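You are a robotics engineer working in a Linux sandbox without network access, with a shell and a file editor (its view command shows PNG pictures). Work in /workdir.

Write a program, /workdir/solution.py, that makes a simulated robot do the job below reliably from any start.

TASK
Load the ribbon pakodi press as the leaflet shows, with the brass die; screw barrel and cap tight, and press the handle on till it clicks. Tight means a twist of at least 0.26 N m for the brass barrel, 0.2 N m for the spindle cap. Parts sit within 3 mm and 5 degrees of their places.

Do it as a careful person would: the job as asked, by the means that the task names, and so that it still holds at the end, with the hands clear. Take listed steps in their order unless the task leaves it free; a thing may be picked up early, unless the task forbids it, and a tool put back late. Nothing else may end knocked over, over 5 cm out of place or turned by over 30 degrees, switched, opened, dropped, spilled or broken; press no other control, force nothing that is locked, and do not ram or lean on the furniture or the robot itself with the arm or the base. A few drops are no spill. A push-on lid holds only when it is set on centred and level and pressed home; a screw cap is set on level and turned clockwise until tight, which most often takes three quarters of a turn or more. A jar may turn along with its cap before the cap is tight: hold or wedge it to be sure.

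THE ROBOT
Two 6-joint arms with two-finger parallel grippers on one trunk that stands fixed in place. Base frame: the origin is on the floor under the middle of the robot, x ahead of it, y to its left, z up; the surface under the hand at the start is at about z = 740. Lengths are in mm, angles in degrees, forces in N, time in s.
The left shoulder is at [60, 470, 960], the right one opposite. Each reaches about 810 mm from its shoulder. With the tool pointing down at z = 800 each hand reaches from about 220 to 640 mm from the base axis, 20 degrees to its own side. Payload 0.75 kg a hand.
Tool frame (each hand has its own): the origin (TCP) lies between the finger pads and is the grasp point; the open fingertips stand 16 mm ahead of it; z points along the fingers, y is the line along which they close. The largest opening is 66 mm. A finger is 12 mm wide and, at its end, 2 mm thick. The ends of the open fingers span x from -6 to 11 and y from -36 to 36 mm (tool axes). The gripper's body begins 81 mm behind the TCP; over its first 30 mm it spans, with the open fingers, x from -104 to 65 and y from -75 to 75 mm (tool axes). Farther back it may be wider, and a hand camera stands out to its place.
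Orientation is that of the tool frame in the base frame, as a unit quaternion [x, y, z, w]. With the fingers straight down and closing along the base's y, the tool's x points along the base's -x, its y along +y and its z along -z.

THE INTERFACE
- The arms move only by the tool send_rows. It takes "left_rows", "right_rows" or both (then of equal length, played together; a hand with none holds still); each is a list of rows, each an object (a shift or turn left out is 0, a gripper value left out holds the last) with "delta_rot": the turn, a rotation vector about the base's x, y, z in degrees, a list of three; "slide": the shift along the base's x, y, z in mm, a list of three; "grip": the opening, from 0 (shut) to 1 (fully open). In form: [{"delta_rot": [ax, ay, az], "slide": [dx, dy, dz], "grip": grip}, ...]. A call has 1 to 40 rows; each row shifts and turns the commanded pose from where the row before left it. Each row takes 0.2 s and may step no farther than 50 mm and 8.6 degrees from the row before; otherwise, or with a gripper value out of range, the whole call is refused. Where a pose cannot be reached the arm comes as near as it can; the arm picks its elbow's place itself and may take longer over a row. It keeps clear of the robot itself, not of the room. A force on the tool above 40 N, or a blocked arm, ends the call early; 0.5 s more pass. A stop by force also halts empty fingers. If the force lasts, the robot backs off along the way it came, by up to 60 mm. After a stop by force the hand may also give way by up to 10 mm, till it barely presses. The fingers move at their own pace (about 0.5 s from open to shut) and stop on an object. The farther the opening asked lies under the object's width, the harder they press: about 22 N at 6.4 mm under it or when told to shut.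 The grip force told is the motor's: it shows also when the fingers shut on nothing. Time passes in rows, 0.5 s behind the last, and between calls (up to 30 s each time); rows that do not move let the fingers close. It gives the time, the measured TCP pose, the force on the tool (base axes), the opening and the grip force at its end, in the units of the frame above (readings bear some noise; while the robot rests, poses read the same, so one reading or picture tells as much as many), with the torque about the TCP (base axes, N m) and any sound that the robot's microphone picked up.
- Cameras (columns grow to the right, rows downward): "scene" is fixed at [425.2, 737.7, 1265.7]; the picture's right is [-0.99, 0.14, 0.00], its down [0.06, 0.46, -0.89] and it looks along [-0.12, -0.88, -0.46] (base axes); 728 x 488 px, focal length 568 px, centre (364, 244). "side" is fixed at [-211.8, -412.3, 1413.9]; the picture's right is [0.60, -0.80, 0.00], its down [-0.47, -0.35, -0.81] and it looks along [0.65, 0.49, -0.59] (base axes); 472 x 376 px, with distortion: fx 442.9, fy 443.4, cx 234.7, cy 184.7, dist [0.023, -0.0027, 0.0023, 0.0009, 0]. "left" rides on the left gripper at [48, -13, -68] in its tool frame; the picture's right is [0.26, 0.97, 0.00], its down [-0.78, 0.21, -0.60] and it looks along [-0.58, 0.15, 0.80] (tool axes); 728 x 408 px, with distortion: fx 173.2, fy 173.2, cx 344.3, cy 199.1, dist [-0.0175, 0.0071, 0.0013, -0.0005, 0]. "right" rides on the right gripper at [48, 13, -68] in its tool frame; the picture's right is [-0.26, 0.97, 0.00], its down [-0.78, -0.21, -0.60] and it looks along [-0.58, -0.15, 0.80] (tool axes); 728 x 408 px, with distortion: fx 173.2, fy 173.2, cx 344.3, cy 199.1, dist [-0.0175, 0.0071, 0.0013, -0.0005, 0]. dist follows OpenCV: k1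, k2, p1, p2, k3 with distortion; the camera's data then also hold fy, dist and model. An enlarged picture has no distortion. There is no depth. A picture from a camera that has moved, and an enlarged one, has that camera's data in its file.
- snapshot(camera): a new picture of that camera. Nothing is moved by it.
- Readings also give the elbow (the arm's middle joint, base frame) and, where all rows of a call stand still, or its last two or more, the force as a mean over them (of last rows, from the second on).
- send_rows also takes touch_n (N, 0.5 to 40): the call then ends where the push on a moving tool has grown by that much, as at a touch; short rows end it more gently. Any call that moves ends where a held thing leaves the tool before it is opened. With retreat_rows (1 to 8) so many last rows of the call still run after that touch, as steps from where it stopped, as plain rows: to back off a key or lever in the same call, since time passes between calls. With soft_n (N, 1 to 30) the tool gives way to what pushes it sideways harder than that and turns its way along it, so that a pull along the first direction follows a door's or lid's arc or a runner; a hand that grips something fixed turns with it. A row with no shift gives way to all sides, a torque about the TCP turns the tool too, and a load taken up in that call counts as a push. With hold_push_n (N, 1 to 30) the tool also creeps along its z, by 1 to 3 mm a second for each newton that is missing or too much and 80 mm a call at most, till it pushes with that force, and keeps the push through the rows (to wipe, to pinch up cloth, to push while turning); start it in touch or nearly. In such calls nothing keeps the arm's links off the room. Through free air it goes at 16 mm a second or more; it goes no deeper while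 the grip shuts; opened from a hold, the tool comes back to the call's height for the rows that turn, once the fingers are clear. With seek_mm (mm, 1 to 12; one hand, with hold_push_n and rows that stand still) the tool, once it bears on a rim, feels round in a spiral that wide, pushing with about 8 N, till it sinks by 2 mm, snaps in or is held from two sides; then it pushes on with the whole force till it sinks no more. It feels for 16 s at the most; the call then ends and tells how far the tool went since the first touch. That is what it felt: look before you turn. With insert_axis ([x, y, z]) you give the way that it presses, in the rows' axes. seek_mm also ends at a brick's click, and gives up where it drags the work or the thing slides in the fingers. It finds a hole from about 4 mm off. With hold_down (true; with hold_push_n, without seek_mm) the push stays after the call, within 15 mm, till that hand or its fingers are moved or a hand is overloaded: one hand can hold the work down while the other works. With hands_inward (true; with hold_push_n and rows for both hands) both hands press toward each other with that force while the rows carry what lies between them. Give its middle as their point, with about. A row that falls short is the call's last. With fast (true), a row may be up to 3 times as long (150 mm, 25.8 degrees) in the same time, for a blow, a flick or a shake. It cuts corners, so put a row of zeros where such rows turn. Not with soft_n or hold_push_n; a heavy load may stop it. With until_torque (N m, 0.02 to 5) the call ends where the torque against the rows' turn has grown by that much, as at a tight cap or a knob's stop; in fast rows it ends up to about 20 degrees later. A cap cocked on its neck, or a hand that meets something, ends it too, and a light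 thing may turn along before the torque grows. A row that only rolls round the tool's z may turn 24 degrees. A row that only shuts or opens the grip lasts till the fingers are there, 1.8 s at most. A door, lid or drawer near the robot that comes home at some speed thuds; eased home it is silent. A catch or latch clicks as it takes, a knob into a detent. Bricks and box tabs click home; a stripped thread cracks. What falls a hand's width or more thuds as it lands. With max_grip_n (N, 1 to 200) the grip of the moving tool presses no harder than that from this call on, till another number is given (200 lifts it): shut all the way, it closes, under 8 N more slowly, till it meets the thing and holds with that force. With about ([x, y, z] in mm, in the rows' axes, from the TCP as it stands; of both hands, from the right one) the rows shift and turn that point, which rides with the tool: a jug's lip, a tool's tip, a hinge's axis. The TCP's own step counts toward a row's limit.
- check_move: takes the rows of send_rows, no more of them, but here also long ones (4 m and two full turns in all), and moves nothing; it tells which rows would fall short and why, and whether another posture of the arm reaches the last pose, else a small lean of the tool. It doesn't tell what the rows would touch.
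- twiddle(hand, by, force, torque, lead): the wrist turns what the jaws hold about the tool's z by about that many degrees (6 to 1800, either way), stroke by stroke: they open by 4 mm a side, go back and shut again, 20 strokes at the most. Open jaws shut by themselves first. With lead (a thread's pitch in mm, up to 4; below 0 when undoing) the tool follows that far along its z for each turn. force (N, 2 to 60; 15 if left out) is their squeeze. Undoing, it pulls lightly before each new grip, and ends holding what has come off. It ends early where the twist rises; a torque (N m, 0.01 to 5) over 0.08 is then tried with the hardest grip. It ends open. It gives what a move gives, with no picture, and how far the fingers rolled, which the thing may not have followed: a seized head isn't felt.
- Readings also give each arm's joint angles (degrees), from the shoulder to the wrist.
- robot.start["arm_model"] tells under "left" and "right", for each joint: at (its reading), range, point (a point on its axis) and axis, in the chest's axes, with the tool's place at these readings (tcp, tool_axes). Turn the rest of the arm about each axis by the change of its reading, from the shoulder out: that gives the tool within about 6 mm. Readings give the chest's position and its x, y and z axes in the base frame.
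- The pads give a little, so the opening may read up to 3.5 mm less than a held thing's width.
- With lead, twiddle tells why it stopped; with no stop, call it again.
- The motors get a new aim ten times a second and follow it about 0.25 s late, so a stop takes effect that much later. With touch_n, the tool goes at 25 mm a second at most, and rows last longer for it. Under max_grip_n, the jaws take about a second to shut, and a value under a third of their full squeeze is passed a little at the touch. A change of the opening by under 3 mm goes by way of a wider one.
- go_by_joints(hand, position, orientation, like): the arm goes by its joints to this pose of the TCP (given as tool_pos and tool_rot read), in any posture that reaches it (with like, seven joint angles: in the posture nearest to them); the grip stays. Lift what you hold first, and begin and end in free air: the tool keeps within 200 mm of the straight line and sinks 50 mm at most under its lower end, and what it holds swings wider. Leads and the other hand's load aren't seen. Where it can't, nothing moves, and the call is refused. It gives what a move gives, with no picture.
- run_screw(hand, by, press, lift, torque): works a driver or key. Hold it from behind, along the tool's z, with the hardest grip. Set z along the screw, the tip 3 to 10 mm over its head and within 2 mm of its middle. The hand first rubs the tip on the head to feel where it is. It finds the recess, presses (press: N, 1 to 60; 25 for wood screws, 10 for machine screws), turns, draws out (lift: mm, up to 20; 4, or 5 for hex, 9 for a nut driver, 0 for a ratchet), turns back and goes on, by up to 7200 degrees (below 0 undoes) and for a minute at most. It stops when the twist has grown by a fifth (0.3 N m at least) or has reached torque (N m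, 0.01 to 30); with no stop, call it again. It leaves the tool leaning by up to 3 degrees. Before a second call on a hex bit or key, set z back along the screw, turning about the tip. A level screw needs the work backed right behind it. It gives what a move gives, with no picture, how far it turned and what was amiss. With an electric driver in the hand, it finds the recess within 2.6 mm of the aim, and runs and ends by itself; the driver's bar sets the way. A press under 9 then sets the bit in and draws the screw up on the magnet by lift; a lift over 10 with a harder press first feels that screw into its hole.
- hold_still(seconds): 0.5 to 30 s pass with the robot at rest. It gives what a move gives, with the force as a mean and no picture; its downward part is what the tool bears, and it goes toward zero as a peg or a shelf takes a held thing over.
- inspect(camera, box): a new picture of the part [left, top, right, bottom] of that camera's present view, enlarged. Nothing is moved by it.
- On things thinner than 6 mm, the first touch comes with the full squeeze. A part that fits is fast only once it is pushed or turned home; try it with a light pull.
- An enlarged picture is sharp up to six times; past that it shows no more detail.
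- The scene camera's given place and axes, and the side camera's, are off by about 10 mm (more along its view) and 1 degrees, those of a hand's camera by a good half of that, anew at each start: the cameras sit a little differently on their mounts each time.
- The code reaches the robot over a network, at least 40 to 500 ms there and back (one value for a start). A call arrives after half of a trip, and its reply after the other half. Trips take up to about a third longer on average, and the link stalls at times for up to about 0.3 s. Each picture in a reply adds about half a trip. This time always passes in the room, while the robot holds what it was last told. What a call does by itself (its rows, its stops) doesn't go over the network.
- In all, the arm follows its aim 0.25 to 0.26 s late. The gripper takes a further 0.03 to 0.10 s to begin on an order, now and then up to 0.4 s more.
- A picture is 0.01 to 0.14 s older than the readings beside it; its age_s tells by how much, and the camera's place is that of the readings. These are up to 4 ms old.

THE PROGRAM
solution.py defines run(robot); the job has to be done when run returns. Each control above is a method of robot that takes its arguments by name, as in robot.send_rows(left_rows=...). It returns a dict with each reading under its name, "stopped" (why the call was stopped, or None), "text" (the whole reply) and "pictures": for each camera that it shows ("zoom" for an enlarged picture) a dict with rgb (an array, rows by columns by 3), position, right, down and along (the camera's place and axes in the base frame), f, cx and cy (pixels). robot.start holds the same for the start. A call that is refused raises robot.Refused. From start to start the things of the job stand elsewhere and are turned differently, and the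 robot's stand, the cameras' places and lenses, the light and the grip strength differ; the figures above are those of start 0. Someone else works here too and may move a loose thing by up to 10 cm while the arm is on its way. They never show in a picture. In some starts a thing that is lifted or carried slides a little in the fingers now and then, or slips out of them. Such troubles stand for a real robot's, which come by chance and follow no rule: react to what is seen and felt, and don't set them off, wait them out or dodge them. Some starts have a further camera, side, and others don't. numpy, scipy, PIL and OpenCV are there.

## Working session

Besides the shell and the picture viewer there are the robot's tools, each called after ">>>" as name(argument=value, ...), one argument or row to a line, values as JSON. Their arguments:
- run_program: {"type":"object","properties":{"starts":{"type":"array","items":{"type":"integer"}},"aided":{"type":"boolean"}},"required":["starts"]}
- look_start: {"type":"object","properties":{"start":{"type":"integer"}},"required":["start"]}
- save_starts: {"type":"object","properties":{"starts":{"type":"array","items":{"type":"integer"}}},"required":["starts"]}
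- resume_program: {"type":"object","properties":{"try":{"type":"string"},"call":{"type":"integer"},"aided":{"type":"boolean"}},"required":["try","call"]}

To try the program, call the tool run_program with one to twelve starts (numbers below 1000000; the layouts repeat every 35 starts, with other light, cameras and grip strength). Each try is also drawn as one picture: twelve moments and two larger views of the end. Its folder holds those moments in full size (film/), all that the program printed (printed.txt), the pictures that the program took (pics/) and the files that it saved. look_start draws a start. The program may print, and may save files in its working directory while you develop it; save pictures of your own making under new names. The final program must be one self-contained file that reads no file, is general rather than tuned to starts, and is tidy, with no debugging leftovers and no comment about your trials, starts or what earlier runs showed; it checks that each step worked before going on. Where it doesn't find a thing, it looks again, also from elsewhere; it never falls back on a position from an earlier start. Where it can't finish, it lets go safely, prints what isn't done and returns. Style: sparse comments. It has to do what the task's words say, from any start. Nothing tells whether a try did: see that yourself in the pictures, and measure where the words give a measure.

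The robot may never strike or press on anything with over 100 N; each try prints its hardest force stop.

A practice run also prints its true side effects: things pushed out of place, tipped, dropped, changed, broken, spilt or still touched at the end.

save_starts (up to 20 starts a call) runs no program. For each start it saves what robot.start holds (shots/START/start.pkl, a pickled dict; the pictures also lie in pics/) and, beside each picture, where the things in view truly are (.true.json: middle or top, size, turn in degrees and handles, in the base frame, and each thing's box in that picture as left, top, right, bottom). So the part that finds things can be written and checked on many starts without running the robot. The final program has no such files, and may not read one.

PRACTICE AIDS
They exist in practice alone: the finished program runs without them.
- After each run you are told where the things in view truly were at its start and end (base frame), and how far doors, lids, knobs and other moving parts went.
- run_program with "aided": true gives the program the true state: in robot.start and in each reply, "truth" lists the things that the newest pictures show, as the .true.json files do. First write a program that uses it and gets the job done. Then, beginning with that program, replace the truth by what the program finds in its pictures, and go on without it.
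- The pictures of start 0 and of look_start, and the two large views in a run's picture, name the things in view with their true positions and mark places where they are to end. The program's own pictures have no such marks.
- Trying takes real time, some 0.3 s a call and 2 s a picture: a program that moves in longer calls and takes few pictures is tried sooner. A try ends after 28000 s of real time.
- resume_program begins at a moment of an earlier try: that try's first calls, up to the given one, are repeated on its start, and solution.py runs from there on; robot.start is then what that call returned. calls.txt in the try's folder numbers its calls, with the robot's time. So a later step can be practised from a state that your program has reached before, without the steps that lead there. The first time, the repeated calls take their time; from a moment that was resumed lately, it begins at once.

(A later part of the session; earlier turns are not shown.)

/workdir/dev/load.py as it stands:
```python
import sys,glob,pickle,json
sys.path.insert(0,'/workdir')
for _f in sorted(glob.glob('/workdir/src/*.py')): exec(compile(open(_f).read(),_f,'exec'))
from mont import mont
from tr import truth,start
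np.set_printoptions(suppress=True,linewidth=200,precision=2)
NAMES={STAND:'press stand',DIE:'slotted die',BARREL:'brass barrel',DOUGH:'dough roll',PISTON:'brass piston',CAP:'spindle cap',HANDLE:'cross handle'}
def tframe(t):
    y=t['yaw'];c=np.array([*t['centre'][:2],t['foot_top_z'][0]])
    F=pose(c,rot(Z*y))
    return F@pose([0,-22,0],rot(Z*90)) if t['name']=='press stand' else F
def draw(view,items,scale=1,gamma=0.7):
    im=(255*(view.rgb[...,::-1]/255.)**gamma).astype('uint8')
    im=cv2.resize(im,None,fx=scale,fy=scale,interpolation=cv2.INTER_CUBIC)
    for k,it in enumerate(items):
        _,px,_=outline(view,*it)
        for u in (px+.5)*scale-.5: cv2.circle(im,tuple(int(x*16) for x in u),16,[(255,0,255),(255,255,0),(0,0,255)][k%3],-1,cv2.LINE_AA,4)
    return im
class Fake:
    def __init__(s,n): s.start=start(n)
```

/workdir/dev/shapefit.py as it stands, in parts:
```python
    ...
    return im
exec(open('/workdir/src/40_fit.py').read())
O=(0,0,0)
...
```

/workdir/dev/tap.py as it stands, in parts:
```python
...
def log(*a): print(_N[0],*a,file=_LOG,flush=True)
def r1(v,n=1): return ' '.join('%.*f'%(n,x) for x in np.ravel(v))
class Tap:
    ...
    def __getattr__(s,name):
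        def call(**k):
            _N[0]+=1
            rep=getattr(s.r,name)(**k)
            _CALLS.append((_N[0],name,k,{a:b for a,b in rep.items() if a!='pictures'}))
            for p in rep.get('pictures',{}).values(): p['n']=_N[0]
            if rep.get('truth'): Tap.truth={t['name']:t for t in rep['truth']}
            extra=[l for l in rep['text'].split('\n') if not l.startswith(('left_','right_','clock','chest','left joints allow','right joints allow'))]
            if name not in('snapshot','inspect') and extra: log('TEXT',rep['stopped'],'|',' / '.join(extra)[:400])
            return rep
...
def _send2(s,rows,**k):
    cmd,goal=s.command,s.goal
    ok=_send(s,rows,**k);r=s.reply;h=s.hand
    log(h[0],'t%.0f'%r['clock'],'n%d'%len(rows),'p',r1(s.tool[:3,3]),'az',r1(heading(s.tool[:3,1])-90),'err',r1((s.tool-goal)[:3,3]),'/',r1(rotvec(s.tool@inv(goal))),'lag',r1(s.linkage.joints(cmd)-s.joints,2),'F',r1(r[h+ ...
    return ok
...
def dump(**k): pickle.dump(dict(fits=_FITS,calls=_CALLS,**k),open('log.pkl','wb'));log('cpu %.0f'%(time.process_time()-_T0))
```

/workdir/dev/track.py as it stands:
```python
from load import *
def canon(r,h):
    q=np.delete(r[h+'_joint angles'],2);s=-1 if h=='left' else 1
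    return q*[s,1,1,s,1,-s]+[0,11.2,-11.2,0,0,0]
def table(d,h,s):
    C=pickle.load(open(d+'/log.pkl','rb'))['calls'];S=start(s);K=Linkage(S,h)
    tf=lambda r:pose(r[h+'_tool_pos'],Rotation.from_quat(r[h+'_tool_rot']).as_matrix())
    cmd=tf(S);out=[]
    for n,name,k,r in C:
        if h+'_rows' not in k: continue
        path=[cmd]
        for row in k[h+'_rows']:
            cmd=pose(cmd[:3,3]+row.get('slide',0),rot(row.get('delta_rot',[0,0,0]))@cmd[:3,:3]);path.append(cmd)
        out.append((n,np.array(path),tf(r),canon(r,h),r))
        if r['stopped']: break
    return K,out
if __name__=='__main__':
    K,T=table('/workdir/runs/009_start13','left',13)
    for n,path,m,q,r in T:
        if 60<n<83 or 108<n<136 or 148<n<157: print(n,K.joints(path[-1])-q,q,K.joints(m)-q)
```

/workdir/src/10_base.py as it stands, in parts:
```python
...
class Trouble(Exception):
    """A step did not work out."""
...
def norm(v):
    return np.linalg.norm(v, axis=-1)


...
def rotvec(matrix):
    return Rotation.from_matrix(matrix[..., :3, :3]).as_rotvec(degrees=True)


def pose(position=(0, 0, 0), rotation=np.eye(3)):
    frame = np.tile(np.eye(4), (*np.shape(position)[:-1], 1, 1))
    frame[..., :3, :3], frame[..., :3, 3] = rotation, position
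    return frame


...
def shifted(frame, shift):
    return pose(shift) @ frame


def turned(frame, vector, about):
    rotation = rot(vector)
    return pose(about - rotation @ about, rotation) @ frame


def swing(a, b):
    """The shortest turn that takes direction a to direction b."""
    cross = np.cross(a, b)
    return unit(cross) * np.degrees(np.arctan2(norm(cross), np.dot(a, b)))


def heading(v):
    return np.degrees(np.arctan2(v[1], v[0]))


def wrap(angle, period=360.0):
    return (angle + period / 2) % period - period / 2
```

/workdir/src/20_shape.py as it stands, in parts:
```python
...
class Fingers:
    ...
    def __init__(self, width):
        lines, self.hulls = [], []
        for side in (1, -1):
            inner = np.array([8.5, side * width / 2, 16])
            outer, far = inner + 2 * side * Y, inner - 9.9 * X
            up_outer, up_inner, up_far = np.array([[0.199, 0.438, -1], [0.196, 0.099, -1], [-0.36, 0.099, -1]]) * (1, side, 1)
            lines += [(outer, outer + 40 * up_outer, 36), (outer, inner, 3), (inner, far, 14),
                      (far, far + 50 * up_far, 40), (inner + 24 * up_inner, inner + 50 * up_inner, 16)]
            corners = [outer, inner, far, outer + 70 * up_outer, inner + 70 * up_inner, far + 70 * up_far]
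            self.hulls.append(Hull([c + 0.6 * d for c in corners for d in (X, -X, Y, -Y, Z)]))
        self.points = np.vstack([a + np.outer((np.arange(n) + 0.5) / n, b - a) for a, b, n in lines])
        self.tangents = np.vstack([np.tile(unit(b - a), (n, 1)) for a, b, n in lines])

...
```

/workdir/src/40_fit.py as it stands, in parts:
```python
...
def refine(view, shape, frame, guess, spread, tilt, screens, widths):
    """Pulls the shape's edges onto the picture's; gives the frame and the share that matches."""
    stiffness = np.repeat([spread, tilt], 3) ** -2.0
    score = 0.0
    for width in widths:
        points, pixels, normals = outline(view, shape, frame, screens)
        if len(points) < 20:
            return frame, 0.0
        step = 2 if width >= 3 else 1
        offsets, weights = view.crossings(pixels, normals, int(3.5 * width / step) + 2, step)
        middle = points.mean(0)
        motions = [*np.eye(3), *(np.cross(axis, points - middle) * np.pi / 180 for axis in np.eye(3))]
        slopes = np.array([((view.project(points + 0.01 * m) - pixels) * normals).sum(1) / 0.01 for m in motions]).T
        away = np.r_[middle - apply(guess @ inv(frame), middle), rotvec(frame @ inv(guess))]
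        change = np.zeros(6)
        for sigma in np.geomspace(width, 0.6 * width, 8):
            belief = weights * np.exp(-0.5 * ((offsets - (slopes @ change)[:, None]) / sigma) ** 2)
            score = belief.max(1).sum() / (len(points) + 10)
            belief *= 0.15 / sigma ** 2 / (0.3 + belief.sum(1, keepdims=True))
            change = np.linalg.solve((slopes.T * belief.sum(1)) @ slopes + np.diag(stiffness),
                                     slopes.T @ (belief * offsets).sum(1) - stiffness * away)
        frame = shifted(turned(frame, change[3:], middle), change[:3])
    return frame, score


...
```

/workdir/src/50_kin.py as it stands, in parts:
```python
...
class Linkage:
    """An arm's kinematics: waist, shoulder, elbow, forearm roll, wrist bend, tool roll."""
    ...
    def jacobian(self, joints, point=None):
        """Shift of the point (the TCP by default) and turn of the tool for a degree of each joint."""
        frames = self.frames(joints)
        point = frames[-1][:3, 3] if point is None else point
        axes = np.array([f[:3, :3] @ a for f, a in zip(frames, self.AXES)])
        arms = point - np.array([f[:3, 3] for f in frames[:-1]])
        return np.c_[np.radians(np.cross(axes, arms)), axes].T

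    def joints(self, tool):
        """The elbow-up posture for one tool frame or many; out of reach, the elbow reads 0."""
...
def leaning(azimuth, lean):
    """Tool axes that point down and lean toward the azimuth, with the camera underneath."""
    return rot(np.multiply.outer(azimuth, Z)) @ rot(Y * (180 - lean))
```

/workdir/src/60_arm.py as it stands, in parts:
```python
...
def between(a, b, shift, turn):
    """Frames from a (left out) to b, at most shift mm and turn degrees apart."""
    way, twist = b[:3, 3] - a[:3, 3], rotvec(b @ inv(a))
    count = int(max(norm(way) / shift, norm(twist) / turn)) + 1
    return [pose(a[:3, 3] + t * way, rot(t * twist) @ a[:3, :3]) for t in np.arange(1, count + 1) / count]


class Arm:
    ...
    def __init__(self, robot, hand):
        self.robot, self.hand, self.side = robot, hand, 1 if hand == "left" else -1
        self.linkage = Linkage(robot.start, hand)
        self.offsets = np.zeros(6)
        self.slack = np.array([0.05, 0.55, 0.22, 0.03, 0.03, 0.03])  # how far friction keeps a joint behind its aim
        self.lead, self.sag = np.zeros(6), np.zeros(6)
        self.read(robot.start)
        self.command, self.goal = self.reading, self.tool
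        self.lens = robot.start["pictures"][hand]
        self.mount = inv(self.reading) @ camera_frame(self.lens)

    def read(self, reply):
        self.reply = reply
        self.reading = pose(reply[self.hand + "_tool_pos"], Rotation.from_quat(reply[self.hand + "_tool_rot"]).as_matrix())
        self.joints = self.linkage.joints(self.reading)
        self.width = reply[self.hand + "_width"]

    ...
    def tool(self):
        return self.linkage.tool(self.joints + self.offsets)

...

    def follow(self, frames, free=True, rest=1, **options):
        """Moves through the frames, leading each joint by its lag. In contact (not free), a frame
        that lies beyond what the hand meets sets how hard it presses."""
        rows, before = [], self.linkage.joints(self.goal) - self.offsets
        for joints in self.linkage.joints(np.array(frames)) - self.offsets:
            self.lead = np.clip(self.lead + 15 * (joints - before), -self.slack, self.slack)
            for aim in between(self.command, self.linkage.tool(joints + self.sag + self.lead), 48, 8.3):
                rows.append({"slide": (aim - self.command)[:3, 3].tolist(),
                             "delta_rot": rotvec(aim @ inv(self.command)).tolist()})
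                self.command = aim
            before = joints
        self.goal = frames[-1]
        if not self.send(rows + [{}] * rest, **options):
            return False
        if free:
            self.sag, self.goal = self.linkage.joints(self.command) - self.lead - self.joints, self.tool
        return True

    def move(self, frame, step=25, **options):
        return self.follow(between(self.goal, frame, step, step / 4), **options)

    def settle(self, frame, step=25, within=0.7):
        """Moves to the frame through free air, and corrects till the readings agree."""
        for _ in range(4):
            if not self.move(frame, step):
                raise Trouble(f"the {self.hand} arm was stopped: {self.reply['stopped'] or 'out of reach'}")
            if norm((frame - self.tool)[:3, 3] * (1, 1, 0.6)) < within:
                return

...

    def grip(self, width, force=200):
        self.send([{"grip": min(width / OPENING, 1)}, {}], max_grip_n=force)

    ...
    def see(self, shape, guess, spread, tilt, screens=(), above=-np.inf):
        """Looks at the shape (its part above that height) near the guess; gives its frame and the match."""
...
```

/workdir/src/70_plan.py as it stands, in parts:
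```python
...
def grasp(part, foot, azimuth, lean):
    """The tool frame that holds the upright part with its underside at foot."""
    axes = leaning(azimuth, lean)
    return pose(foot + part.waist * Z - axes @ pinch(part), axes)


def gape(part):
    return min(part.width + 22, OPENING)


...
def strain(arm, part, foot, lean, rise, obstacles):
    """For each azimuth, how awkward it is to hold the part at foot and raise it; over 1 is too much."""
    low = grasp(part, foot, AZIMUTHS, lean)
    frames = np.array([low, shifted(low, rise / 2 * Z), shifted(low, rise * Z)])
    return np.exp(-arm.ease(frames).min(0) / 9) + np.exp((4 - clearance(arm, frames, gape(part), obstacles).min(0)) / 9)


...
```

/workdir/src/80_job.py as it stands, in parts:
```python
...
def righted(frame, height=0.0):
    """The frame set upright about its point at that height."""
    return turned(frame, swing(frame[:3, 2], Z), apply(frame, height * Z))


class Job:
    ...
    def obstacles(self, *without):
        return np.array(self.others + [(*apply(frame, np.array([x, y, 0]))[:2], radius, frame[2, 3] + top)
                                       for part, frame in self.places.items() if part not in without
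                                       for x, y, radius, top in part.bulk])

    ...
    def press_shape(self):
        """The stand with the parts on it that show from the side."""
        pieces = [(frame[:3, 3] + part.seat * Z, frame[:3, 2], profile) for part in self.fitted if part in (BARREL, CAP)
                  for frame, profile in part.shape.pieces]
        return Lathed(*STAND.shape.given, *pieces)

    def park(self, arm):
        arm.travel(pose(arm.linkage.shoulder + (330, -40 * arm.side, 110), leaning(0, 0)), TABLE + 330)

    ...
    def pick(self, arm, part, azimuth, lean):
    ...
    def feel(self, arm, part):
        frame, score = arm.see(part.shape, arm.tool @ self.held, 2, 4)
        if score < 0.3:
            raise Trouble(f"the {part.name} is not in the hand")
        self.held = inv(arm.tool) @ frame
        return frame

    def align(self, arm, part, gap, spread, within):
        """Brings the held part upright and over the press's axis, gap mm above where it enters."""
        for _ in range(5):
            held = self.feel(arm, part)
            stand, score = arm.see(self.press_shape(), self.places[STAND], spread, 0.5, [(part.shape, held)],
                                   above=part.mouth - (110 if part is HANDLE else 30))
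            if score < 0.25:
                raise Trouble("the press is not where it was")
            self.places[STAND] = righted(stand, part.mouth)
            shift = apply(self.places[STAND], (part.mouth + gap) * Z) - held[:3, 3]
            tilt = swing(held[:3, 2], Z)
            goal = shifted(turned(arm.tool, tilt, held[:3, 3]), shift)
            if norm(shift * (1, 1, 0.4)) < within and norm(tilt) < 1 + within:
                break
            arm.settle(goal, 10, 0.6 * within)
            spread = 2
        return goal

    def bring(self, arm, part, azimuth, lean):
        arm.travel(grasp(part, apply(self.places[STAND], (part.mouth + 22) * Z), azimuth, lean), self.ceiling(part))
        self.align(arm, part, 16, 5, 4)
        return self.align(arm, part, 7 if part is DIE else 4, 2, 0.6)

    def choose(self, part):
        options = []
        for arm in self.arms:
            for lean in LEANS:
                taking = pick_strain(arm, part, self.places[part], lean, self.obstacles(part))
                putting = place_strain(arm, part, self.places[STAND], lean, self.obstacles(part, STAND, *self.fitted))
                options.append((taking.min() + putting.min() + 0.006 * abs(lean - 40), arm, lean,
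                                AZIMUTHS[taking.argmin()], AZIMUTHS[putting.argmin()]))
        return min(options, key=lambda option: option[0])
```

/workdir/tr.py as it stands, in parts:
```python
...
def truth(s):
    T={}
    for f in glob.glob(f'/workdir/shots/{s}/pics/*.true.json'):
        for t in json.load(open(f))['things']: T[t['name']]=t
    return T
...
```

```bash
cd /workdir && sed -i 's/\[s,1,1,s,1,-s\]/[s,1,1,s,1,s]/' dev/track.py && cat > /tmp/t.py <<'E'
import sys; sys.path.insert(0,'/workdir/dev')
from track import *
for d,h,s,last in(('009_start13','left',13,135),('009_start13','right',13,135),('009_start0','left',0,160),('009_start0','right',0,160)):
    K,T=table('/workdir/runs/'+d,h,s);T=[t for t in T if t[0]<=last]
    C=np.array([t[1][-1] for t in T]);Q=np.array([t[3] for t in T])
    lag=lambda v:K.joints(pose(v[:3])@C@pose(np.zeros(3),rot(v[3:6])))-Q
    v=least_squares(lambda v:(lag(v)/[.1,.6,.4,.2,.2,.2]).ravel(),np.zeros(6)).x
    C0=pose(v[:3])@T[0][1][0]@pose(np.zeros(3),rot(v[3:6]))
    print(d,h,v,'first cmd',C0[:3,3],rotvec(C0[:3,:3]@leaning(0,0).T),'lag0',K.joints(C0)-K.joints(T[0][1][0]),'mean',lag(v).mean(0),'std',lag(v).std(0))
    if s==13 and h=='left':
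        L=lag(v)
        for i,t in enumerate(T):
            if 108<t[0]<136: print(t[0],L[i],(Q[i]-Q[i-1]).round(1))
E
python3 /tmp/t.py
```

```text
009_start13 left [-0.94  0.47  4.38  0.5  -0.39  0.  ] first cmd [ 325.76  261.27 1088.98] [-0.04  0.18 -0.23] lag0 [ 0.06 -0.54 -0.23 -0.15  0.15  0.04] mean [-0.   -1.02 -0.35  0.13 -0.08  0.  ] std [0.15 0.73 0.37 0.27 0.22 0.22]
109 [-0.12 -0.51 -0.41  0.44 -0.05 -0.09] [-0.4  1.4  1.1  1.4 -1.1 -1.9]
110 [-0.09 -0.54 -1.13  0.22  0.34 -0.01] [-0.1  0.2 -0.1 -0.2  0.   0. ]
111 [-0.09 -0.6  -1.14  0.25  0.23  0.08] [ 0.   0.  -0.3 -0.2  0.3  0. ]
114 [ 0.05 -0.53 -0.58  0.43  0.08 -0.  ] [ 0.   0.   0.  -0.1  0.   0. ]
115 [ 0.06 -1.08 -0.34  0.77 -0.2  -0.16] [0.  0.  0.  0.  0.1 0. ]
116 [ 0.11 -1.59 -0.5   0.3  -0.13  0.07] [ 0.   0.   0.3  0.6 -0.3 -0.2]
117 [ 0.18 -1.69 -0.89  0.26  0.01  0.09] [ 0.   0.  -0.3 -0.6  0.1  0.3]
120 [ 0.16 -1.74 -0.29  0.53 -0.17 -0.02] [ 0.1  0.   0.  -0.1  0.   0. ]
121 [ 0.02 -1.82 -0.03  0.67 -0.32 -0.12] [0. 0. 0. 0. 0. 0.]
122 [ 0.01 -1.98  0.18  0.83 -0.47 -0.17] [ 0.   0.   0.2  0.  -0.2  0. ]
123 [-0.03 -2.01 -0.34  0.47 -0.02 -0.01] [ 0.   0.   0.6  0.6 -0.3 -0.3]
126 [-0.04 -1.97 -0.71  0.13 -0.15  0.2 ] [ 0.  -0.1 -0.6 -0.2  0.4  0.3]
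127 [ 0.1  -2.03 -0.48  0.22  0.01  0.32] [ 0.   0.   0.3 -0.3 -0.4  0.1]
128 [ 0.13 -2.09 -0.63  0.46 -0.32  0.03] [0.  0.  0.  0.  0.4 0.3]
129 [ 0.04 -2.17 -0.35  0.22 -0.26 -0.01] [ 0.   0.  -0.1  0.4 -0.5 -0.3]
132 [ 0.14 -2.21 -0.27 -0.04 -0.3   0.12] [ 0.  -0.1  0.1  0.   0.   0. ]
133 [ 0.16 -2.34 -0.28  0.18 -0.01  0.09] [ 0.   0.   0.2 -0.4 -0.4  0.2]
134 [ 0.08 -2.43 -0.77  0.31  0.16  0.05] [ 0.1  0.   0.   0.1  0.1 -0.1]
135 [ 0.12 -2.39 -0.81  0.26  0.22 -0.02] [ 0.  -0.1  0.   0.1  0.   0. ]
009_start13 right [-0.08 -0.85  6.73 -0.99 -0.19  0.03] first cmd [ 275.42  -86.05 1086.33] [0.19 0.15 0.19] lag0 [-0.19 -0.68 -0.28  0.33  0.01 -0.09] mean [-0.03 -1.   -0.32  0.02 -0.1   0.  ] std [0.14 0.53 0.38 0.21 0.18 0.18]
009_start0 left [-0.21  0.64  8.    1.03 -0.54 -0.13] first cmd [ 338.99   96.84 1036.2 ] [-0.23  0.03 -0.21] lag0 [ 0.11 -0.98 -0.01 -0.19 -0.16 -0.04] mean [ 0.02 -1.14 -0.37 -0.16 -0.09  0.  ] std [0.16 0.83 0.5  0.29 0.31 0.34]
009_start0 right [-0.12 -0.87  5.27 -0.83 -0.64  0.02] first cmd [ 293.38 -198.37 1106.27] [ 0.37 -0.18  0.21] lag0 [-0.11 -0.71 -0.16  0.06 -0.18 -0.08] mean [-0.03 -1.33 -0.17  0.08 -0.07  0.  ] std [0.17 0.67 0.48 0.2  0.22 0.23]
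```

```bash
cd /workdir && cat > /tmp/t.py <<'E'
import sys; sys.path.insert(0,'/workdir/dev')
from track import *
def tab8(d,h,s):
    L=pickle.load(open(d+'/log.pkl','rb'));S=L[0][1];K=Linkage(S,h)
    tf=lambda r:pose(r[h+'_tool_pos'],Rotation.from_quat(r[h+'_tool_rot']).as_matrix())
    cmd=tf(S);out=[]
    for n,e in enumerate(L):
        if e[0]=='go' and e[1]==h:
            new=pose(e[2],e[3]);out.append((n,np.array([cmd]+between(cmd,new,35,8)),tf(e[4]),canon(e[4],h),e[4]));cmd=new
    return K,out
for d,h,s,last in(('009_start13','left',13,96),('009_start0','left',0,110),*[('008_start%d'%s,h,s,999) for s in(8,14,34) for h in HANDS]):
    K,T=(table if '009' in d else tab8)('/workdir/runs/'+d,h,s);T=[t for t in T if t[0]<=last][:-1]
    R0=T[0][1][0][:3,:3].T@leaning(0,0)
    C=np.concatenate([t[1][1:] for t in T]);ends=np.cumsum([len(t[1])-1 for t in T])-1;Q=np.array([t[3] for t in T])
    G=np.array([K.jacobian(q)[2] for q in K.joints(C)])
    def res(v):
        A=K.joints(pose(v[:3])@C@pose(np.zeros(3),R0))-G*np.r_[0,v[9:13],0]
        q=A[0];o=[]
        for a in A: q=np.clip(q,a-abs(v[3:9]),a+abs(v[3:9]));o.append(q)
        return np.array(o)[ends]-Q
    v=least_squares(lambda v:np.r_[res(v).ravel(),.02*(v[:3]-[0,0,6])],np.r_[0,0,6,.1,.6,.3,.2,.2,.2,.1,.1,0,0],diff_step=1e-3).x
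    print(d,h,'dp',v[:3],'slack',abs(v[3:9]),'g',v[9:],'res',res(v).std(0),res(v).mean(0))
E
python3 /tmp/t.py
```

```text
009_start13 left dp [-0.61  0.66  5.24] slack [0.13 0.62 0.29 0.16 0.23 0.15] g [0.13 0.06 0.15 0.23] res [0.1  0.15 0.22 0.16 0.15 0.19] [ 0.02 -0.01 -0.01  0.03 -0.02 -0.18]
009_start0 left dp [2.11 1.39 7.37] slack [0.1  0.71 0.31 0.16 0.23 0.09] g [0.08 0.11 0.11 0.  ] res [0.12 0.35 0.48 0.35 0.31 0.35] [ 0.22  0.04 -0.03 -0.04 -0.05 -0.05]
008_start8 left dp [ 0.51  0.67 13.  ] slack [0.09 0.56 0.27 0.13 0.13 0.05] g [ 0.11  0.25  0.07 -0.62] res [0.09 0.1  0.14 0.21 0.21 0.22] [ 0.07  0.    0.    0.02  0.01 -0.05]
008_start8 right dp [ 1.41 -1.78 12.69] slack [0.11 0.65 0.3  0.06 0.16 0.03] g [ 0.17  0.13  1.41 -0.14] res [0.09 0.09 0.1  0.19 0.14 0.19] [-0.05  0.    0.   -0.01  0.    0.03]
008_start14 left dp [-0.78  1.3  10.35] slack [0.08 0.71 0.26 0.15 0.21 0.07] g [ 0.12  0.14  0.08 -0.35] res [0.14 0.17 0.22 0.25 0.21 0.27] [ 0.08  0.01 -0.    0.02  0.01 -0.05]
008_start14 right dp [ 2.99 -0.41 15.32] slack [0.09 0.57 0.25 0.12 0.31 0.13] g [ 0.08  0.33  0.19 -0.89] res [0.13 0.2  0.28 0.2  0.3  0.24] [-0.17  0.    0.   -0.02  0.01  0.12]
008_start34 left dp [-0.52  1.49  8.97] slack [0.06 0.59 0.38 0.18 0.09 0.1 ] g [ 0.13  0.1  -0.25 -0.23] res [0.12 0.13 0.29 0.2  0.29 0.25] [ 0.11  0.   -0.   -0.    0.01 -0.09]
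008_start34 right dp [ 5.01  1.03 14.72] slack [0.07 0.55 0.41 0.06 0.11 0.  ] g [ 0.04  0.35 -0.12 -0.72] res [0.14 0.25 0.29 0.23 0.18 0.31] [-0.12  0.01  0.   -0.01 -0.    0.1 ]
```

```bash
cd /workdir && python3 - <<'E'
def sub(f,*pairs):
    s=open(f).read()
    for a,b in zip(pairs[::2],pairs[1::2]):
        assert s.count(a)==1,(f,a,s.count(a));s=s.replace(a,b)
    open(f,'w').write(s)
import inspect
open('dev/ed.py','w').write('''def sub(f,*pairs):
    f='/workdir/'+f;s=open(f).read()
    for a,b in zip(pairs[::2],pairs[1::2]):
        assert s.count(a)==1,(f,a,s.count(a));s=s.replace(a,b)
    open(f,'w').write(s)
''')
sub('src/40_fit.py','np.repeat([spread, tilt], 3) ** -2.0','np.r_[spread * np.ones(3), tilt * np.ones(3)] ** -2')
sub('src/20_shape.py','        lines, self.hulls = [], []\n','        lines, self.hulls, self.width = [], [], width\n')
sub('src/60_arm.py',
'''np.array([0.05, 0.55, 0.22, 0.03, 0.03, 0.03])  # how far friction keeps a joint behind its aim
        self.lead, self.sag = np.zeros(6), np.zeros(6)
        self.read(robot.start)
        self.command, self.goal = self.reading, self.tool
''','''np.array([0.08, 0.62, 0.28, 0.1, 0.14, 0.06])  # how far friction keeps a joint behind its aim
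        self.lead, self.drift = np.zeros(6), np.zeros(3)
        self.read(robot.start)
        self.command, self.goal = self.aim(self.joints), self.tool
''',
'''    def follow(self''','''    def aim(self, joints):
        """The command that brings the joints there against their friction and the arm's weight."""
        sag = (0, 0.12, 0.12, 0.08, 0.08, 0) * self.linkage.jacobian(joints)[2]
        return shifted(self.linkage.tool(joints + sag + self.lead), self.drift)

    def follow(self''',
'self.linkage.tool(joints + self.sag + self.lead)','self.aim(joints)',
'''            self.sag, self.goal = self.linkage.joints(self.command) - self.lead - self.joints, self.tool
''','''            self.drift += (self.goal - self.tool)[:3, 3]
            self.command[:3, :3] = rot(0.4 * rotvec(self.tool @ inv(self.goal))) @ self.command[:3, :3]
            self.goal = pose(self.tool[:3, 3], self.goal[:3, :3])
''',
'''            if norm((frame - self.tool)[:3, 3] * (1, 1, 0.6)) < within:''','''            if norm((frame - self.tool)[:3, 3] * (1, 1, 0.5)) < within:''',
'''    def grip(self, width''','''    def relax(self):
        """Takes the push off whatever the hand touches."""
        self.lead, self.goal = np.zeros(6), self.tool
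        self.follow([self.tool], free=False, rest=0)

    def grip(self, width''',
'within=0.7','within=0.9',
)
sub('src/80_job.py',
'''            tilt = swing(held[:3, 2], Z)
''','''            tilt = swing(held[:3, 2], Z)
            tilt *= norm(tilt) > 0.7
''',
'2, 0.6)','2, 0.8)','arm.settle(goal, 10, 0.6 * within)','arm.settle(goal, 10, within)',
'''    def choose(self''','''    def follow_press(self, arm, part, foot):
        """Looks at the part on the press and at the stand; gives the part's height over the stand's feet."""
        frame, score = arm.see(part.shape, pose(foot), 3, 1, [(STAND.shape, self.places[STAND])])
        if score < 0.25:
            raise Trouble(f"the {part.name} is not on the press")
        self.places[part] = frame
        guess = shifted(self.places[STAND], (frame - self.places[STAND])[:3, 3] * (1, 1, 0))
        stand, score = arm.see(self.press_shape(), guess, 2, (0.5, 0.5, 6), [(part.shape, frame)])
        self.places[STAND] = righted(stand, part.mouth) if score > 0.25 else guess
        return (frame - self.places[STAND])[2, 3]

    def screw(self, arm, part, lean, torque):
        foot = (arm.tool @ self.held)[:3, 3]
        rise = 24 if part is CAP else 2
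        total = stops = 0
        for stroke in range(25):
            arm.relax()
            arm.grip(OPENING)
            azimuth = heading(arm.tool[:3, 2])
            cost = strain(arm, part, foot, lean, rise, self.obstacles(part, STAND, *self.fitted))
            arc = AZIMUTHS[cost < max(0.3, 1.5 * cost.min())]
            first = min(arc.max(), AZIMUTHS[cost.argmin()] + 45)
            sweep = min(first - arc.min(), 90)
            arm.follow([grasp(part, foot + rise * Z, a, lean) for a in np.r_[azimuth, np.linspace(azimuth, first, 13)]])
            height = self.follow_press(arm, part, foot)
            log("STROKE", stroke, "total %.0f height %.2f" % (total, height), first, sweep,
                [(t["centre"], t["yaw"]) for t in map(Tap.truth.get, (NAMES[part], "press stand")) if t])
            if stops == 3:
                break
            foot = righted(self.places[part], part.waist)[:3, 3]
            arm.settle(grasp(part, foot, first, lean), 12, 1.3)
            arm.grip(0)
            self.held = inv(arm.tool) @ pose(foot)
            start = shifted(arm.tool, -10 * Z)
            step = 2 if height < part.seat + 1 else 6
            stops += not arm.follow([turned(start, -a * Z, foot) for a in np.r_[0, 0:sweep + 1:step]], free=False, until_torque=torque)
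            total += wrap(first - heading(arm.tool[:3, 2]))
            foot = (arm.tool @ self.held)[:3, 3]
        arm.move(shifted(arm.tool, 30 * Z - 40 * arm.tool[:3, 2]))

    def choose(self''')
sub('dev/tap.py',"'left joints allow'","'stops so far','left joints allow'",",'lag',r1(s.linkage.joints(cmd)-s.joints,2)","")
s=open('solution.py').read()
open('dev/exp.py','w').write(s[:s.index('def run')])
E
cat > solution.py <<'E'
exec(open('/workdir/dev/exp.py').read())
def run(robot):
    robot=Tap(robot)
    try:
        job=setup(robot)
        for part in ORDER:
            cost,arm,lean,a1,a2=job.choose(part);log('CHOOSE',part.name,cost,arm.hand,lean,a1,a2)
            job.pick(arm,part,a1,lean);goal=job.bring(arm,part,a2,lean)
            if part in (BARREL,CAP):
                arm.move(shifted(goal,-(20 if part is BARREL else 30)*Z),3,free=False)
                job.feel(arm,part)
                job.screw(arm,part,lean,.3)
            elif part is HANDLE:
                for d in range(6,60,6):
                    arm.move(shifted(goal,-d*Z),3,free=False)
                    if d%12==0: job.feel(arm,part)
                    if 'click' in arm.reply['text']: break
                arm.relax();arm.grip(gape(part));job.follow_press(arm,part,(arm.tool@job.held)[:3,3]) if 0 else None
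                arm.move(shifted(arm.tool,-40*arm.tool[:3,2]))
            else:
                if part is DOUGH: arm.move(shifted(goal,-48*Z),5,free=False)
                if part is PISTON: arm.move(shifted(goal,-20*Z),3,free=False)
                arm.grip(part.width+9)
                arm.move(shifted(arm.tool,50*Z))
                arm.see(part.shape,shifted(job.places[STAND],part.seat*Z),2,3,[(job.press_shape(),job.places[STAND])])
            job.places[part]=shifted(job.places[STAND],part.seat*Z);job.fitted.append(part)
            job.park(arm)
    except Trouble as e: print('trouble',e)
    finally: dump()
E
```

```text
(no output)
```

>>> run_program(
  starts=[0,17],
  aided=true,
)

```text
start 0: the program ran to its end; ended at 474 s after 309 calls; force stops 0; side effects: press barrel is still touched; picture: runs/010_start0/film.png
truly, at the start (base frame, mm): press stand middle [456.0, -56.0, 791.0], turned 86.0 degrees; slotted die middle [317.0, 261.0, 768.0], turned -101.0 degrees; dough roll middle [265.0, 46.0, 773.0], turned 101.0 degrees; brass piston middle [302.0, -153.0, 753.0], turned -23.0 degrees; brass barrel middle [499.0, 125.0, 785.0], turned 45.0 degrees; spindle cap middle [500.0, -205.0, 792.0], turned 3.0 degrees; cross handle middle [380.0, -299.0, 753.0], turned 170.0 degrees; sev die middle [300.0, 177.0, 768.0], turned -101.0 degrees; die rest middle [309.0, 219.0, 753.0], turned -101.0 degrees; steel saucer middle [470.0, 260.0, 746.0], turned -90.0 degrees
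truly, at the end (base frame, mm): press stand middle [459.0, -10.0, 791.0], turned 37.0 degrees; slotted die middle [473.0, -27.0, 830.0], turned -105.0 degrees; dough roll middle [265.0, 46.0, 773.0], turned 101.0 degrees; brass piston middle [302.0, -153.0, 753.0], turned -23.0 degrees; brass barrel middle [472.0, -28.0, 877.0], turned 2.0 degrees; spindle cap middle [500.0, -205.0, 792.0], turned 3.0 degrees; cross handle middle [380.0, -299.0, 753.0], turned 170.0 degrees; leaflet middle [711.0, -145.0, 873.0], turned -105.0 degrees; sev die middle [300.0, 177.0, 768.0], turned -101.0 degrees; steel saucer middle [470.0, 260.0, 746.0], turned -90.0 degrees; die rest middle [309.0, 219.0, 753.0], turned -101.0 degrees
trouble the barrel is not on the press

start 17: the program ran to its end; ended at 387 s after 241 calls; force stops 0; side effects: press barrel is still touched; picture: runs/010_start17/film.png
truly, at the start (base frame, mm): press stand middle [351.0, -32.0, 791.0], turned 47.0 degrees; slotted die middle [356.0, 286.0, 768.0], turned -87.0 degrees; dough roll middle [636.0, 316.0, 773.0], turned -3.0 degrees; brass piston middle [515.0, -55.0, 753.0], turned 24.0 degrees; brass barrel middle [537.0, 33.0, 785.0], turned -22.0 degrees; spindle cap middle [448.0, -275.0, 792.0], turned 157.0 degrees; cross handle middle [374.0, -237.0, 753.0], turned -95.0 degrees; sev die middle [360.0, 200.0, 768.0], turned -87.0 degrees; die rest middle [358.0, 243.0, 753.0], turned -87.0 degrees; steel saucer middle [520.0, 310.0, 746.0], turned -90.0 degrees
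truly, at the end (base frame, mm): press stand middle [362.0, -1.0, 792.0], turned 22.0 degrees; slotted die middle [370.0, -22.0, 830.0], turned -108.0 degrees; dough roll middle [636.0, 316.0, 773.0], turned -3.0 degrees; brass piston middle [515.0, -55.0, 753.0], turned 24.0 degrees; brass barrel middle [370.0, -22.0, 877.0], turned -9.0 degrees; spindle cap middle [448.0, -275.0, 792.0], turned 157.0 degrees; cross handle middle [374.0, -237.0, 753.0], turned -95.0 degrees; sev die middle [360.0, 200.0, 768.0], turned -87.0 degrees; die rest middle [358.0, 243.0, 753.0], turned -87.0 degrees; leaflet middle [738.0, 14.0, 873.0], turned -85.0 degrees; steel saucer middle [520.0, 310.0, 746.0], turned -90.0 degrees
trouble the barrel is not on the press
```

```bash
cd /workdir && for s in 0 17; do grep -E "STROKE|TEXT" runs/010_start$s/log.txt | cut -c1-200; tail -32 runs/010_start$s/log.txt | cut -c1-150; done
```

```text
119 STROKE 0 total 0 height 96.97 -10.0 85.0 [([478.0, -57.0, 883.0], 66.0), ([456.0, -56.0, 791.0], 86.0)]
128 STROKE 1 total 83 height 97.49 -15.0 75.0 [([481.0, -56.0, 883.0], -17.0), ([459.0, -54.0, 791.0], 84.0)]
137 STROKE 2 total 154 height 96.04 -15.0 75.0 [([482.0, -56.0, 882.0], -88.0), ([460.0, -53.0, 791.0], 83.0)]
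145 STROKE 3 total 224 height 95.51 -15.0 75.0 [([482.0, -56.0, 882.0], -158.0), ([460.0, -53.0, 791.0], 83.0)]
154 STROKE 4 total 295 height 96.25 -15.0 75.0 [([482.0, -55.0, 881.0], 129.0), ([460.0, -53.0, 791.0], 83.0)]
163 STROKE 5 total 365 height 94.92 -15.0 75.0 [([482.0, -56.0, 881.0], 58.0), ([461.0, -53.0, 791.0], 83.0)]
171 STROKE 6 total 437 height 94.62 -15.0 75.0 [([482.0, -56.0, 881.0], -11.0), ([461.0, -53.0, 791.0], 83.0)]
180 STROKE 7 total 508 height 94.07 -15.0 75.0 [([483.0, -56.0, 880.0], -81.0), ([461.0, -53.0, 791.0], 83.0)]
190 STROKE 8 total 579 height 94.64 -15.0 75.0 [([483.0, -56.0, 880.0], -152.0), ([461.0, -53.0, 791.0], 83.0)]
199 STROKE 9 total 651 height 93.30 -25.0 65.0 [([483.0, -56.0, 879.0], 136.0), ([461.0, -53.0, 791.0], 83.0)]
207 STROKE 10 total 709 height 92.86 -15.0 75.0 [([483.0, -55.0, 879.0], 76.0), ([461.0, -53.0, 791.0], 83.0)]
217 STROKE 11 total 783 height 93.62 -15.0 75.0 [([482.0, -55.0, 879.0], 3.0), ([461.0, -53.0, 791.0], 83.0)]
228 STROKE 12 total 854 height 92.19 -15.0 75.0 [([482.0, -55.0, 878.0], -72.0), ([460.0, -52.0, 791.0], 83.0)]
238 STROKE 13 total 927 height 91.73 -15.0 75.0 [([485.0, -54.0, 878.0], -145.0), ([463.0, -51.0, 791.0], 81.0)]
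248 STROKE 14 total 1000 height 91.44 -15.0 75.0 [([485.0, -54.0, 877.0], 145.0), ([463.0, -51.0, 791.0], 81.0)]
257 STROKE 15 total 1073 height 91.01 -15.0 75.0 [([486.0, -54.0, 877.0], 72.0), ([465.0, -50.0, 791.0], 80.0)]
268 STROKE 16 total 1146 height 91.11 -25.0 65.0 [([484.0, -52.0, 877.0], 46.0), ([463.0, -48.0, 791.0], 78.0)]
277 STROKE 17 total 1209 height 90.88 -25.0 65.0 [([481.0, -47.0, 877.0], 39.0), ([460.0, -40.0, 791.0], 72.0)]
288 STROKE 18 total 1274 height 90.92 -30.0 65.0 [([477.0, -42.0, 877.0], 32.0), ([457.0, -33.0, 791.0], 66.0)]
298 STROKE 19 total 1337 height 91.14 -5.0 90 [([479.0, -35.0, 877.0], 20.0), ([461.0, -23.0, 791.0], 55.0)]
280 l t415 n2 p 476.1 -44.2 907.7 az -25.0 err -0.6 -1.2 0.4 / -0.1 0.1 -0.0 F 7 -10 -1 M 0.09 0.09 0.11 w 65.9 0.1 
281 l t416 n2 p 477.1 -42.6 907.8 az -25.0 err 0.4 0.4 0.5 / 0.2 0.0 -0.0 F 3 -5 -2 M -0.12 0.01 -0.03 w 65.9 0.1 
282 l t417 n2 p 476.7 -43.4 908.1 az -25.2 err -0.4 -0.8 0.3 / 0.1 0.0 -0.2 F 7 -10 -0 M 0.34 -0.09 0.27 w 54.7 22.2 {'max_grip_n': 200}
283 l t427 n35 p 473.1 -44.9 900.8 az -88.8 err -3.7 -2.0 2.7 / 0.1 0.6 0.4 F -8 5 -2 M -0.01 -0.21 0.36 w 51.4 18.2 {'until_torque': 0.3}
284 l t428 n1 p 473.3 -45.1 900.8 az -88.8 err 0.2 -0.3 -0.0 / -0.3 -0.1 0.0 F 8 -7 2 M 0.15 0.05 0.02 w 51.2 18.2 
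285 l t429 n2 p 473.9 -44.3 900.5 az -88.8 err 0.8 0.6 -0.3 / -0.0 -0.4 -0.0 F 2 -3 -1 M -0.07 -0.02 0.13 w 65.9 0.0 {'max_grip_n': 200}
286 l t432 n15 p 474.7 -43.3 910.8 az -29.9 err 2.5 1.6 8.8 / -0.6 -0.4 0.1 F -2 3 2 M 0.11 0.12 0.08 w 65.9 0.0 
287 fit barrel 0.45 at 473.5 -38.5 831.1 d 0.8 6.7 7.4 tilt 0.0 0.2 yaw 0.2
288 fit Lathed 0.60 at 472.5 -38.2 740.2 d -0.9 0.2 0.0 tilt -0.1 0.0 yaw 155.8
288 STROKE 18 total 1274 height 90.92 -30.0 65.0 [([477.0, -42.0, 877.0], 32.0), ([457.0, -33.0, 791.0], 66.0)]
289 l t434 n2 p 471.3 -36.6 900.8 az -30.1 err -2.0 1.6 -6.6 / 0.2 0.1 -0.1 F 6 -9 -2 M 0.11 0.09 0.06 w 65.9 0.1 
290 l t435 n2 p 472.8 -39.7 909.6 az -30.2 err -0.5 -1.5 2.3 / -0.3 0.1 -0.2 F -5 6 -0 M -0.13 -0.10 -0.10 w 65.9 0.0 
291 l t436 n2 p 473.5 -37.9 907.0 az -30.3 err 0.2 0.3 -0.4 / 0.0 -0.1 -0.3 F 5 -9 -1 M 0.10 0.10 0.04 w 65.9 0.0 
292 l t437 n2 p 473.0 -37.6 906.7 az -29.9 err -0.5 0.3 -0.3 / -0.1 -0.1 0.1 F 2 -3 -0 M 0.10 -0.24 0.24 w 54.7 21.9 {'max_grip_n': 200}
293 l t445 n35 p 474.3 -37.7 898.2 az -92.1 err 0.1 -0.3 1.5 / 0.1 0.6 1.9 F -10 7 0 M -0.15 -0.10 0.57 w 51.4 19.7 {'until_torque': 0.3}
294 l t446 n1 p 474.7 -38.0 898.2 az -92.0 err 0.4 -0.3 -0.0 / -0.1 -0.1 0.0 F 5 -4 4 M 0.06 0.05 -0.02 w 51.2 19.5 
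295 l t447 n2 p 476.0 -37.9 897.8 az -92.1 err 1.7 -0.2 -0.4 / -0.0 -0.5 0.0 F 5 -4 -0 M 0.03 0.12 -0.07 w 65.9 0.1 {'max_grip_n': 200}
296 l t451 n15 p 473.6 -38.8 902.4 az -4.8 err 1.1 -0.2 1.5 / -0.1 -0.1 0.2 F -5 10 -1 M -0.11 -0.01 -0.05 w 65.9 0.0 
297 fit barrel 0.47 at 475.5 -32.1 831.6 d 2.5 6.6 9.0 tilt -0.2 -0.1 yaw 0.2
298 fit Lathed 0.66 at 475.1 -32.1 740.5 d -0.4 0.0 0.3 tilt -0.0 -0.2 yaw 145.3
298 STROKE 19 total 1337 height 91.14 -5.0 90 [([479.0, -35.0, 877.0], 20.0), ([461.0, -23.0, 791.0], 55.0)]
299 l t452 n2 p 473.3 -32.3 900.9 az -4.7 err -1.6 -0.4 -7.0 / 0.3 0.2 0.3 F 7 -12 -1 M 0.09 0.10 0.11 w 65.9 0.1 
300 l t453 n2 p 476.5 -30.4 909.9 az -5.2 err 1.7 1.5 1.9 / -0.1 0.2 -0.2 F 4 -6 -1 M 0.01 -0.02 0.00 w 65.9 0.0 
301 l t454 n2 p 475.2 -32.1 912.4 az -5.1 err 0.4 -0.2 4.5 / -0.3 -0.3 -0.1 F -5 8 -0 M -0.05 0.03 -0.04 w 65.9 0.1 
302 l t455 n2 p 475.7 -32.3 909.9 az -4.9 err 0.9 -0.4 2.0 / -0.3 -0.3 0.1 F -2 1 2 M 0.01 -0.06 -0.03 w 65.9 0.1 
303 l t457 n2 p 475.7 -32.4 909.5 az -4.9 err 0.0 -0.1 -0.4 / -0.3 -0.3 0.1 F -1 3 2 M -0.07 0.00 -0.05 w 55.0 22.2 {'max_grip_n': 200}
305 l t468 n48 p 467.5 -34.9 892.1 az -93.7 err -7.4 -2.7 -7.4 / 0.6 1.2 1.2 F -11 8 -0 M -0.04 -0.10 0.55 w 49.0 19.3 {'until_torque': 0.3}
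306 l t469 n1 p 467.7 -35.4 891.6 az -93.4 err 0.3 -0.5 -0.5 / -0.2 -0.2 0.3 F 7 -6 4 M 0.14 0.08 0.01 w 48.9 19.2 
307 l t470 n2 p 467.3 -34.6 888.9 az -93.7 err -0.2 0.4 -3.2 / 0.3 -0.7 0.1 F 7 -5 -1 M 0.08 0.11 -0.09 w 65.9 0.0 {'max_grip_n': 200}
308 l t473 n15 p 466.8 -32.2 892.9 az -34.6 err 1.0 1.3 0.4 / -0.1 -0.4 0.4 F -4 7 0 M -0.13 -0.01 0.01 w 65.9 0.1 
309 fit barrel 0.20 at 467.2 -23.3 812.6 d 0.9 10.5 -1.6 tilt 0.9 1.6 yaw 0.2
309 cpu 10
119 STROKE 0 total 0 height 96.79 15.0 90 [([367.0, -47.0, 883.0], 30.0), ([351.0, -32.0, 791.0], 47.0)]
127 STROKE 1 total 90 height 97.27 10.0 90 [([367.0, -47.0, 882.0], -61.0), ([351.0, -32.0, 791.0], 47.0)]
138 STROKE 2 total 179 height 95.82 10.0 90 [([370.0, -47.0, 882.0], -151.0), ([354.0, -32.0, 791.0], 46.0)]
148 STROKE 3 total 267 height 95.56 10.0 90 [([372.0, -44.0, 881.0], 119.0), ([356.0, -29.0, 791.0], 48.0)]
157 STROKE 4 total 357 height 95.56 10.0 90 [([374.0, -41.0, 881.0], 29.0), ([357.0, -27.0, 791.0], 50.0)]
166 STROKE 5 total 447 height 94.30 15.0 90 [([374.0, -41.0, 880.0], -65.0), ([357.0, -27.0, 791.0], 50.0)]
174 STROKE 6 total 536 height 93.72 10.0 90 [([377.0, -41.0, 880.0], -155.0), ([361.0, -26.0, 791.0], 48.0)]
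185 STROKE 7 total 626 height 93.17 10.0 90 [([377.0, -41.0, 879.0], 117.0), ([361.0, -26.0, 791.0], 49.0)]
195 STROKE 8 total 716 height 92.75 10.0 90 [([381.0, -41.0, 879.0], 26.0), ([365.0, -26.0, 791.0], 47.0)]
204 STROKE 9 total 805 height 92.32 10.0 90 [([381.0, -42.0, 878.0], -64.0), ([365.0, -26.0, 791.0], 47.0)]
213 STROKE 10 total 895 height 91.99 10.0 90 [([381.0, -42.0, 878.0], -154.0), ([365.0, -27.0, 791.0], 47.0)]
223 STROKE 11 total 983 height 91.25 10.0 90 [([381.0, -42.0, 877.0], 116.0), ([365.0, -27.0, 791.0], 47.0)]
232 STROKE 12 total 1072 height 90.84 10.0 90 [([383.0, -39.0, 877.0], 30.0), ([366.0, -25.0, 791.0], 48.0)]
211 l t323 n15 p 383.1 -42.8 911.1 az 9.8 err -0.4 0.7 1.7 / -0.1 0.1 -0.2 F -4 12 -1 M -0.07 -0.06 -0.09 w 66.0 0.1 
212 fit barrel 0.53 at 383.3 -41.2 831.5 d -0.7 2.2 0.4 tilt -0.2 0.5 yaw 0.0
213 fit Lathed 0.74 at 382.8 -41.3 739.5 d -0.5 -0.1 -0.3 tilt 0.0 -0.0 yaw 136.7
213 STROKE 10 total 895 height 91.99 10.0 90 [([381.0, -42.0, 878.0], -154.0), ([365.0, -27.0, 791.0], 47.0)]
214 l t324 n2 p 382.9 -41.0 904.8 az 10.0 err -0.5 0.1 -3.0 / 0.1 -0.1 -0.0 F 3 -9 -0 M 0.06 0.07 0.03 w 66.0 0.0 
215 l t326 n2 p 383.1 -41.7 909.3 az 10.4 err -0.3 -0.6 1.5 / -0.2 -0.0 0.4 F -1 3 -3 M -0.09 -0.07 -0.10 w 66.0 0.2 
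216 l t327 n2 p 382.8 -41.4 909.4 az 10.4 err -0.2 0.3 0.1 / -0.1 0.2 0.4 F -1 3 -0 M 0.01 -0.13 0.03 w 54.3 33.5 {'max_grip_n': 200}
218 l t338 n48 p 383.1 -42.1 907.9 az -78.8 err -0.3 -2.1 8.5 / -1.2 -0.5 0.8 F -5 5 3 M -0.06 -0.03 0.13 w 54.0 32.4 {'until_torque': 0.3}
219 l t339 n1 p 383.1 -42.1 907.9 az -78.9 err 0.0 0.0 0.0 / -0.1 -0.0 -0.1 F 1 -1 1 M 0.05 0.11 -0.12 w 54.0 32.6 
220 l t340 n2 p 383.4 -42.3 908.2 az -79.1 err 0.2 -0.2 0.3 / -0.2 -0.2 -0.3 F 3 -3 -1 M 0.10 0.08 -0.08 w 66.0 0.1 {'max_grip_n': 200}
221 l t344 n15 p 384.6 -43.6 910.2 az 9.7 err 0.9 1.3 1.9 / -0.1 0.0 -0.3 F -3 11 -1 M -0.10 -0.10 -0.11 w 66.0 0.0 
222 fit barrel 0.51 at 383.5 -41.3 831.6 d -0.7 3.4 1.5 tilt -0.1 0.3 yaw 0.1
223 fit Lathed 0.73 at 382.8 -41.6 740.3 d -0.7 -0.3 0.8 tilt 0.0 -0.0 yaw 136.6
223 STROKE 11 total 983 height 91.25 10.0 90 [([381.0, -42.0, 877.0], 116.0), ([365.0, -27.0, 791.0], 47.0)]
224 l t345 n2 p 383.3 -41.7 905.5 az 10.2 err -0.0 -0.4 -2.3 / 0.2 0.3 0.2 F 4 -7 -1 M 0.00 0.04 -0.01 w 66.0 0.1 
225 l t346 n2 p 383.4 -41.5 905.4 az 10.1 err 0.0 0.1 -0.1 / 0.1 0.1 0.1 F 3 -6 0 M 0.01 -0.02 -0.07 w 53.7 32.8 {'max_grip_n': 200}
227 l t358 n48 p 385.1 -42.3 900.5 az -78.9 err 1.5 -1.6 5.1 / -0.9 -0.0 1.0 F -2 2 -0 M -0.06 -0.09 0.16 w 51.6 33.3 {'until_torque': 0.3}
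228 l t358 n1 p 385.2 -42.4 900.4 az -78.9 err 0.1 -0.1 -0.1 / 0.1 -0.1 0.0 F 1 -0 -1 M 0.05 0.27 -0.09 w 51.6 32.7 
229 l t360 n2 p 385.0 -43.8 901.9 az -79.1 err -0.0 -1.6 1.3 / -0.5 -0.2 -0.2 F 4 -3 -1 M 0.11 0.04 -0.08 w 66.0 0.1 {'max_grip_n': 200}
230 l t363 n15 p 384.6 -43.6 907.3 az 10.1 err -0.3 0.5 2.3 / -0.1 -0.5 0.1 F -4 9 -0 M -0.03 -0.10 -0.09 w 66.0 0.1 
231 fit barrel 0.49 at 385.1 -38.7 830.8 d -0.4 5.3 4.0 tilt -0.1 0.2 yaw 0.1
232 fit Lathed 0.74 at 384.3 -39.0 739.9 d -0.8 -0.3 -0.4 tilt 0.0 -0.1 yaw 138.5
232 STROKE 12 total 1072 height 90.84 10.0 90 [([383.0, -39.0, 877.0], 30.0), ([366.0, -25.0, 791.0], 48.0)]
233 l t365 n2 p 383.8 -39.2 901.5 az 9.9 err -1.0 -0.5 -5.5 / 0.2 0.2 -0.1 F 5 -14 -1 M 0.13 0.02 0.07 w 66.0 0.1 
234 l t366 n2 p 383.9 -38.5 905.7 az 9.8 err -0.9 0.1 -1.3 / 0.5 0.3 -0.2 F 0 -0 -4 M -0.09 -0.08 -0.10 w 66.0 0.1 
235 l t368 n2 p 384.2 -39.1 907.2 az 9.8 err 0.3 -0.6 1.5 / 0.4 0.3 -0.2 F 2 -6 -0 M 0.13 -0.04 -0.02 w 54.6 33.0 {'max_grip_n': 200}
237 l t381 n48 p 374.9 -42.0 900.1 az -80.8 err -9.8 -4.6 2.8 / -0.2 0.3 -0.6 F -7 4 -1 M -0.07 -0.36 0.30 w 48.9 27.8 {'until_torque': 0.3}
238 l t382 n1 p 374.9 -41.9 900.2 az -80.9 err -0.0 0.1 0.1 / 0.0 0.2 -0.1 F 2 -4 -0 M -0.10 -0.24 0.27 w 48.9 28.1 
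239 l t383 n2 p 375.2 -41.6 900.3 az -80.7 err 0.3 0.4 0.2 / 0.1 0.2 0.1 F -0 0 -2 M -0.10 -0.06 0.05 w 66.0 0.1 {'max_grip_n': 200}
240 l t387 n15 p 399.1 -26.7 910.0 az 16.3 err 24.5 16.8 8.1 / 1.0 -0.8 1.3 F -2 18 2 M -0.06 -0.02 -0.40 w 66.0 0.4 
241 fit barrel 0.14 at 374.0 -32.7 828.1 d -1.2 10.7 4.5 tilt 1.3 -0.7 yaw 0.2
241 cpu 8
```

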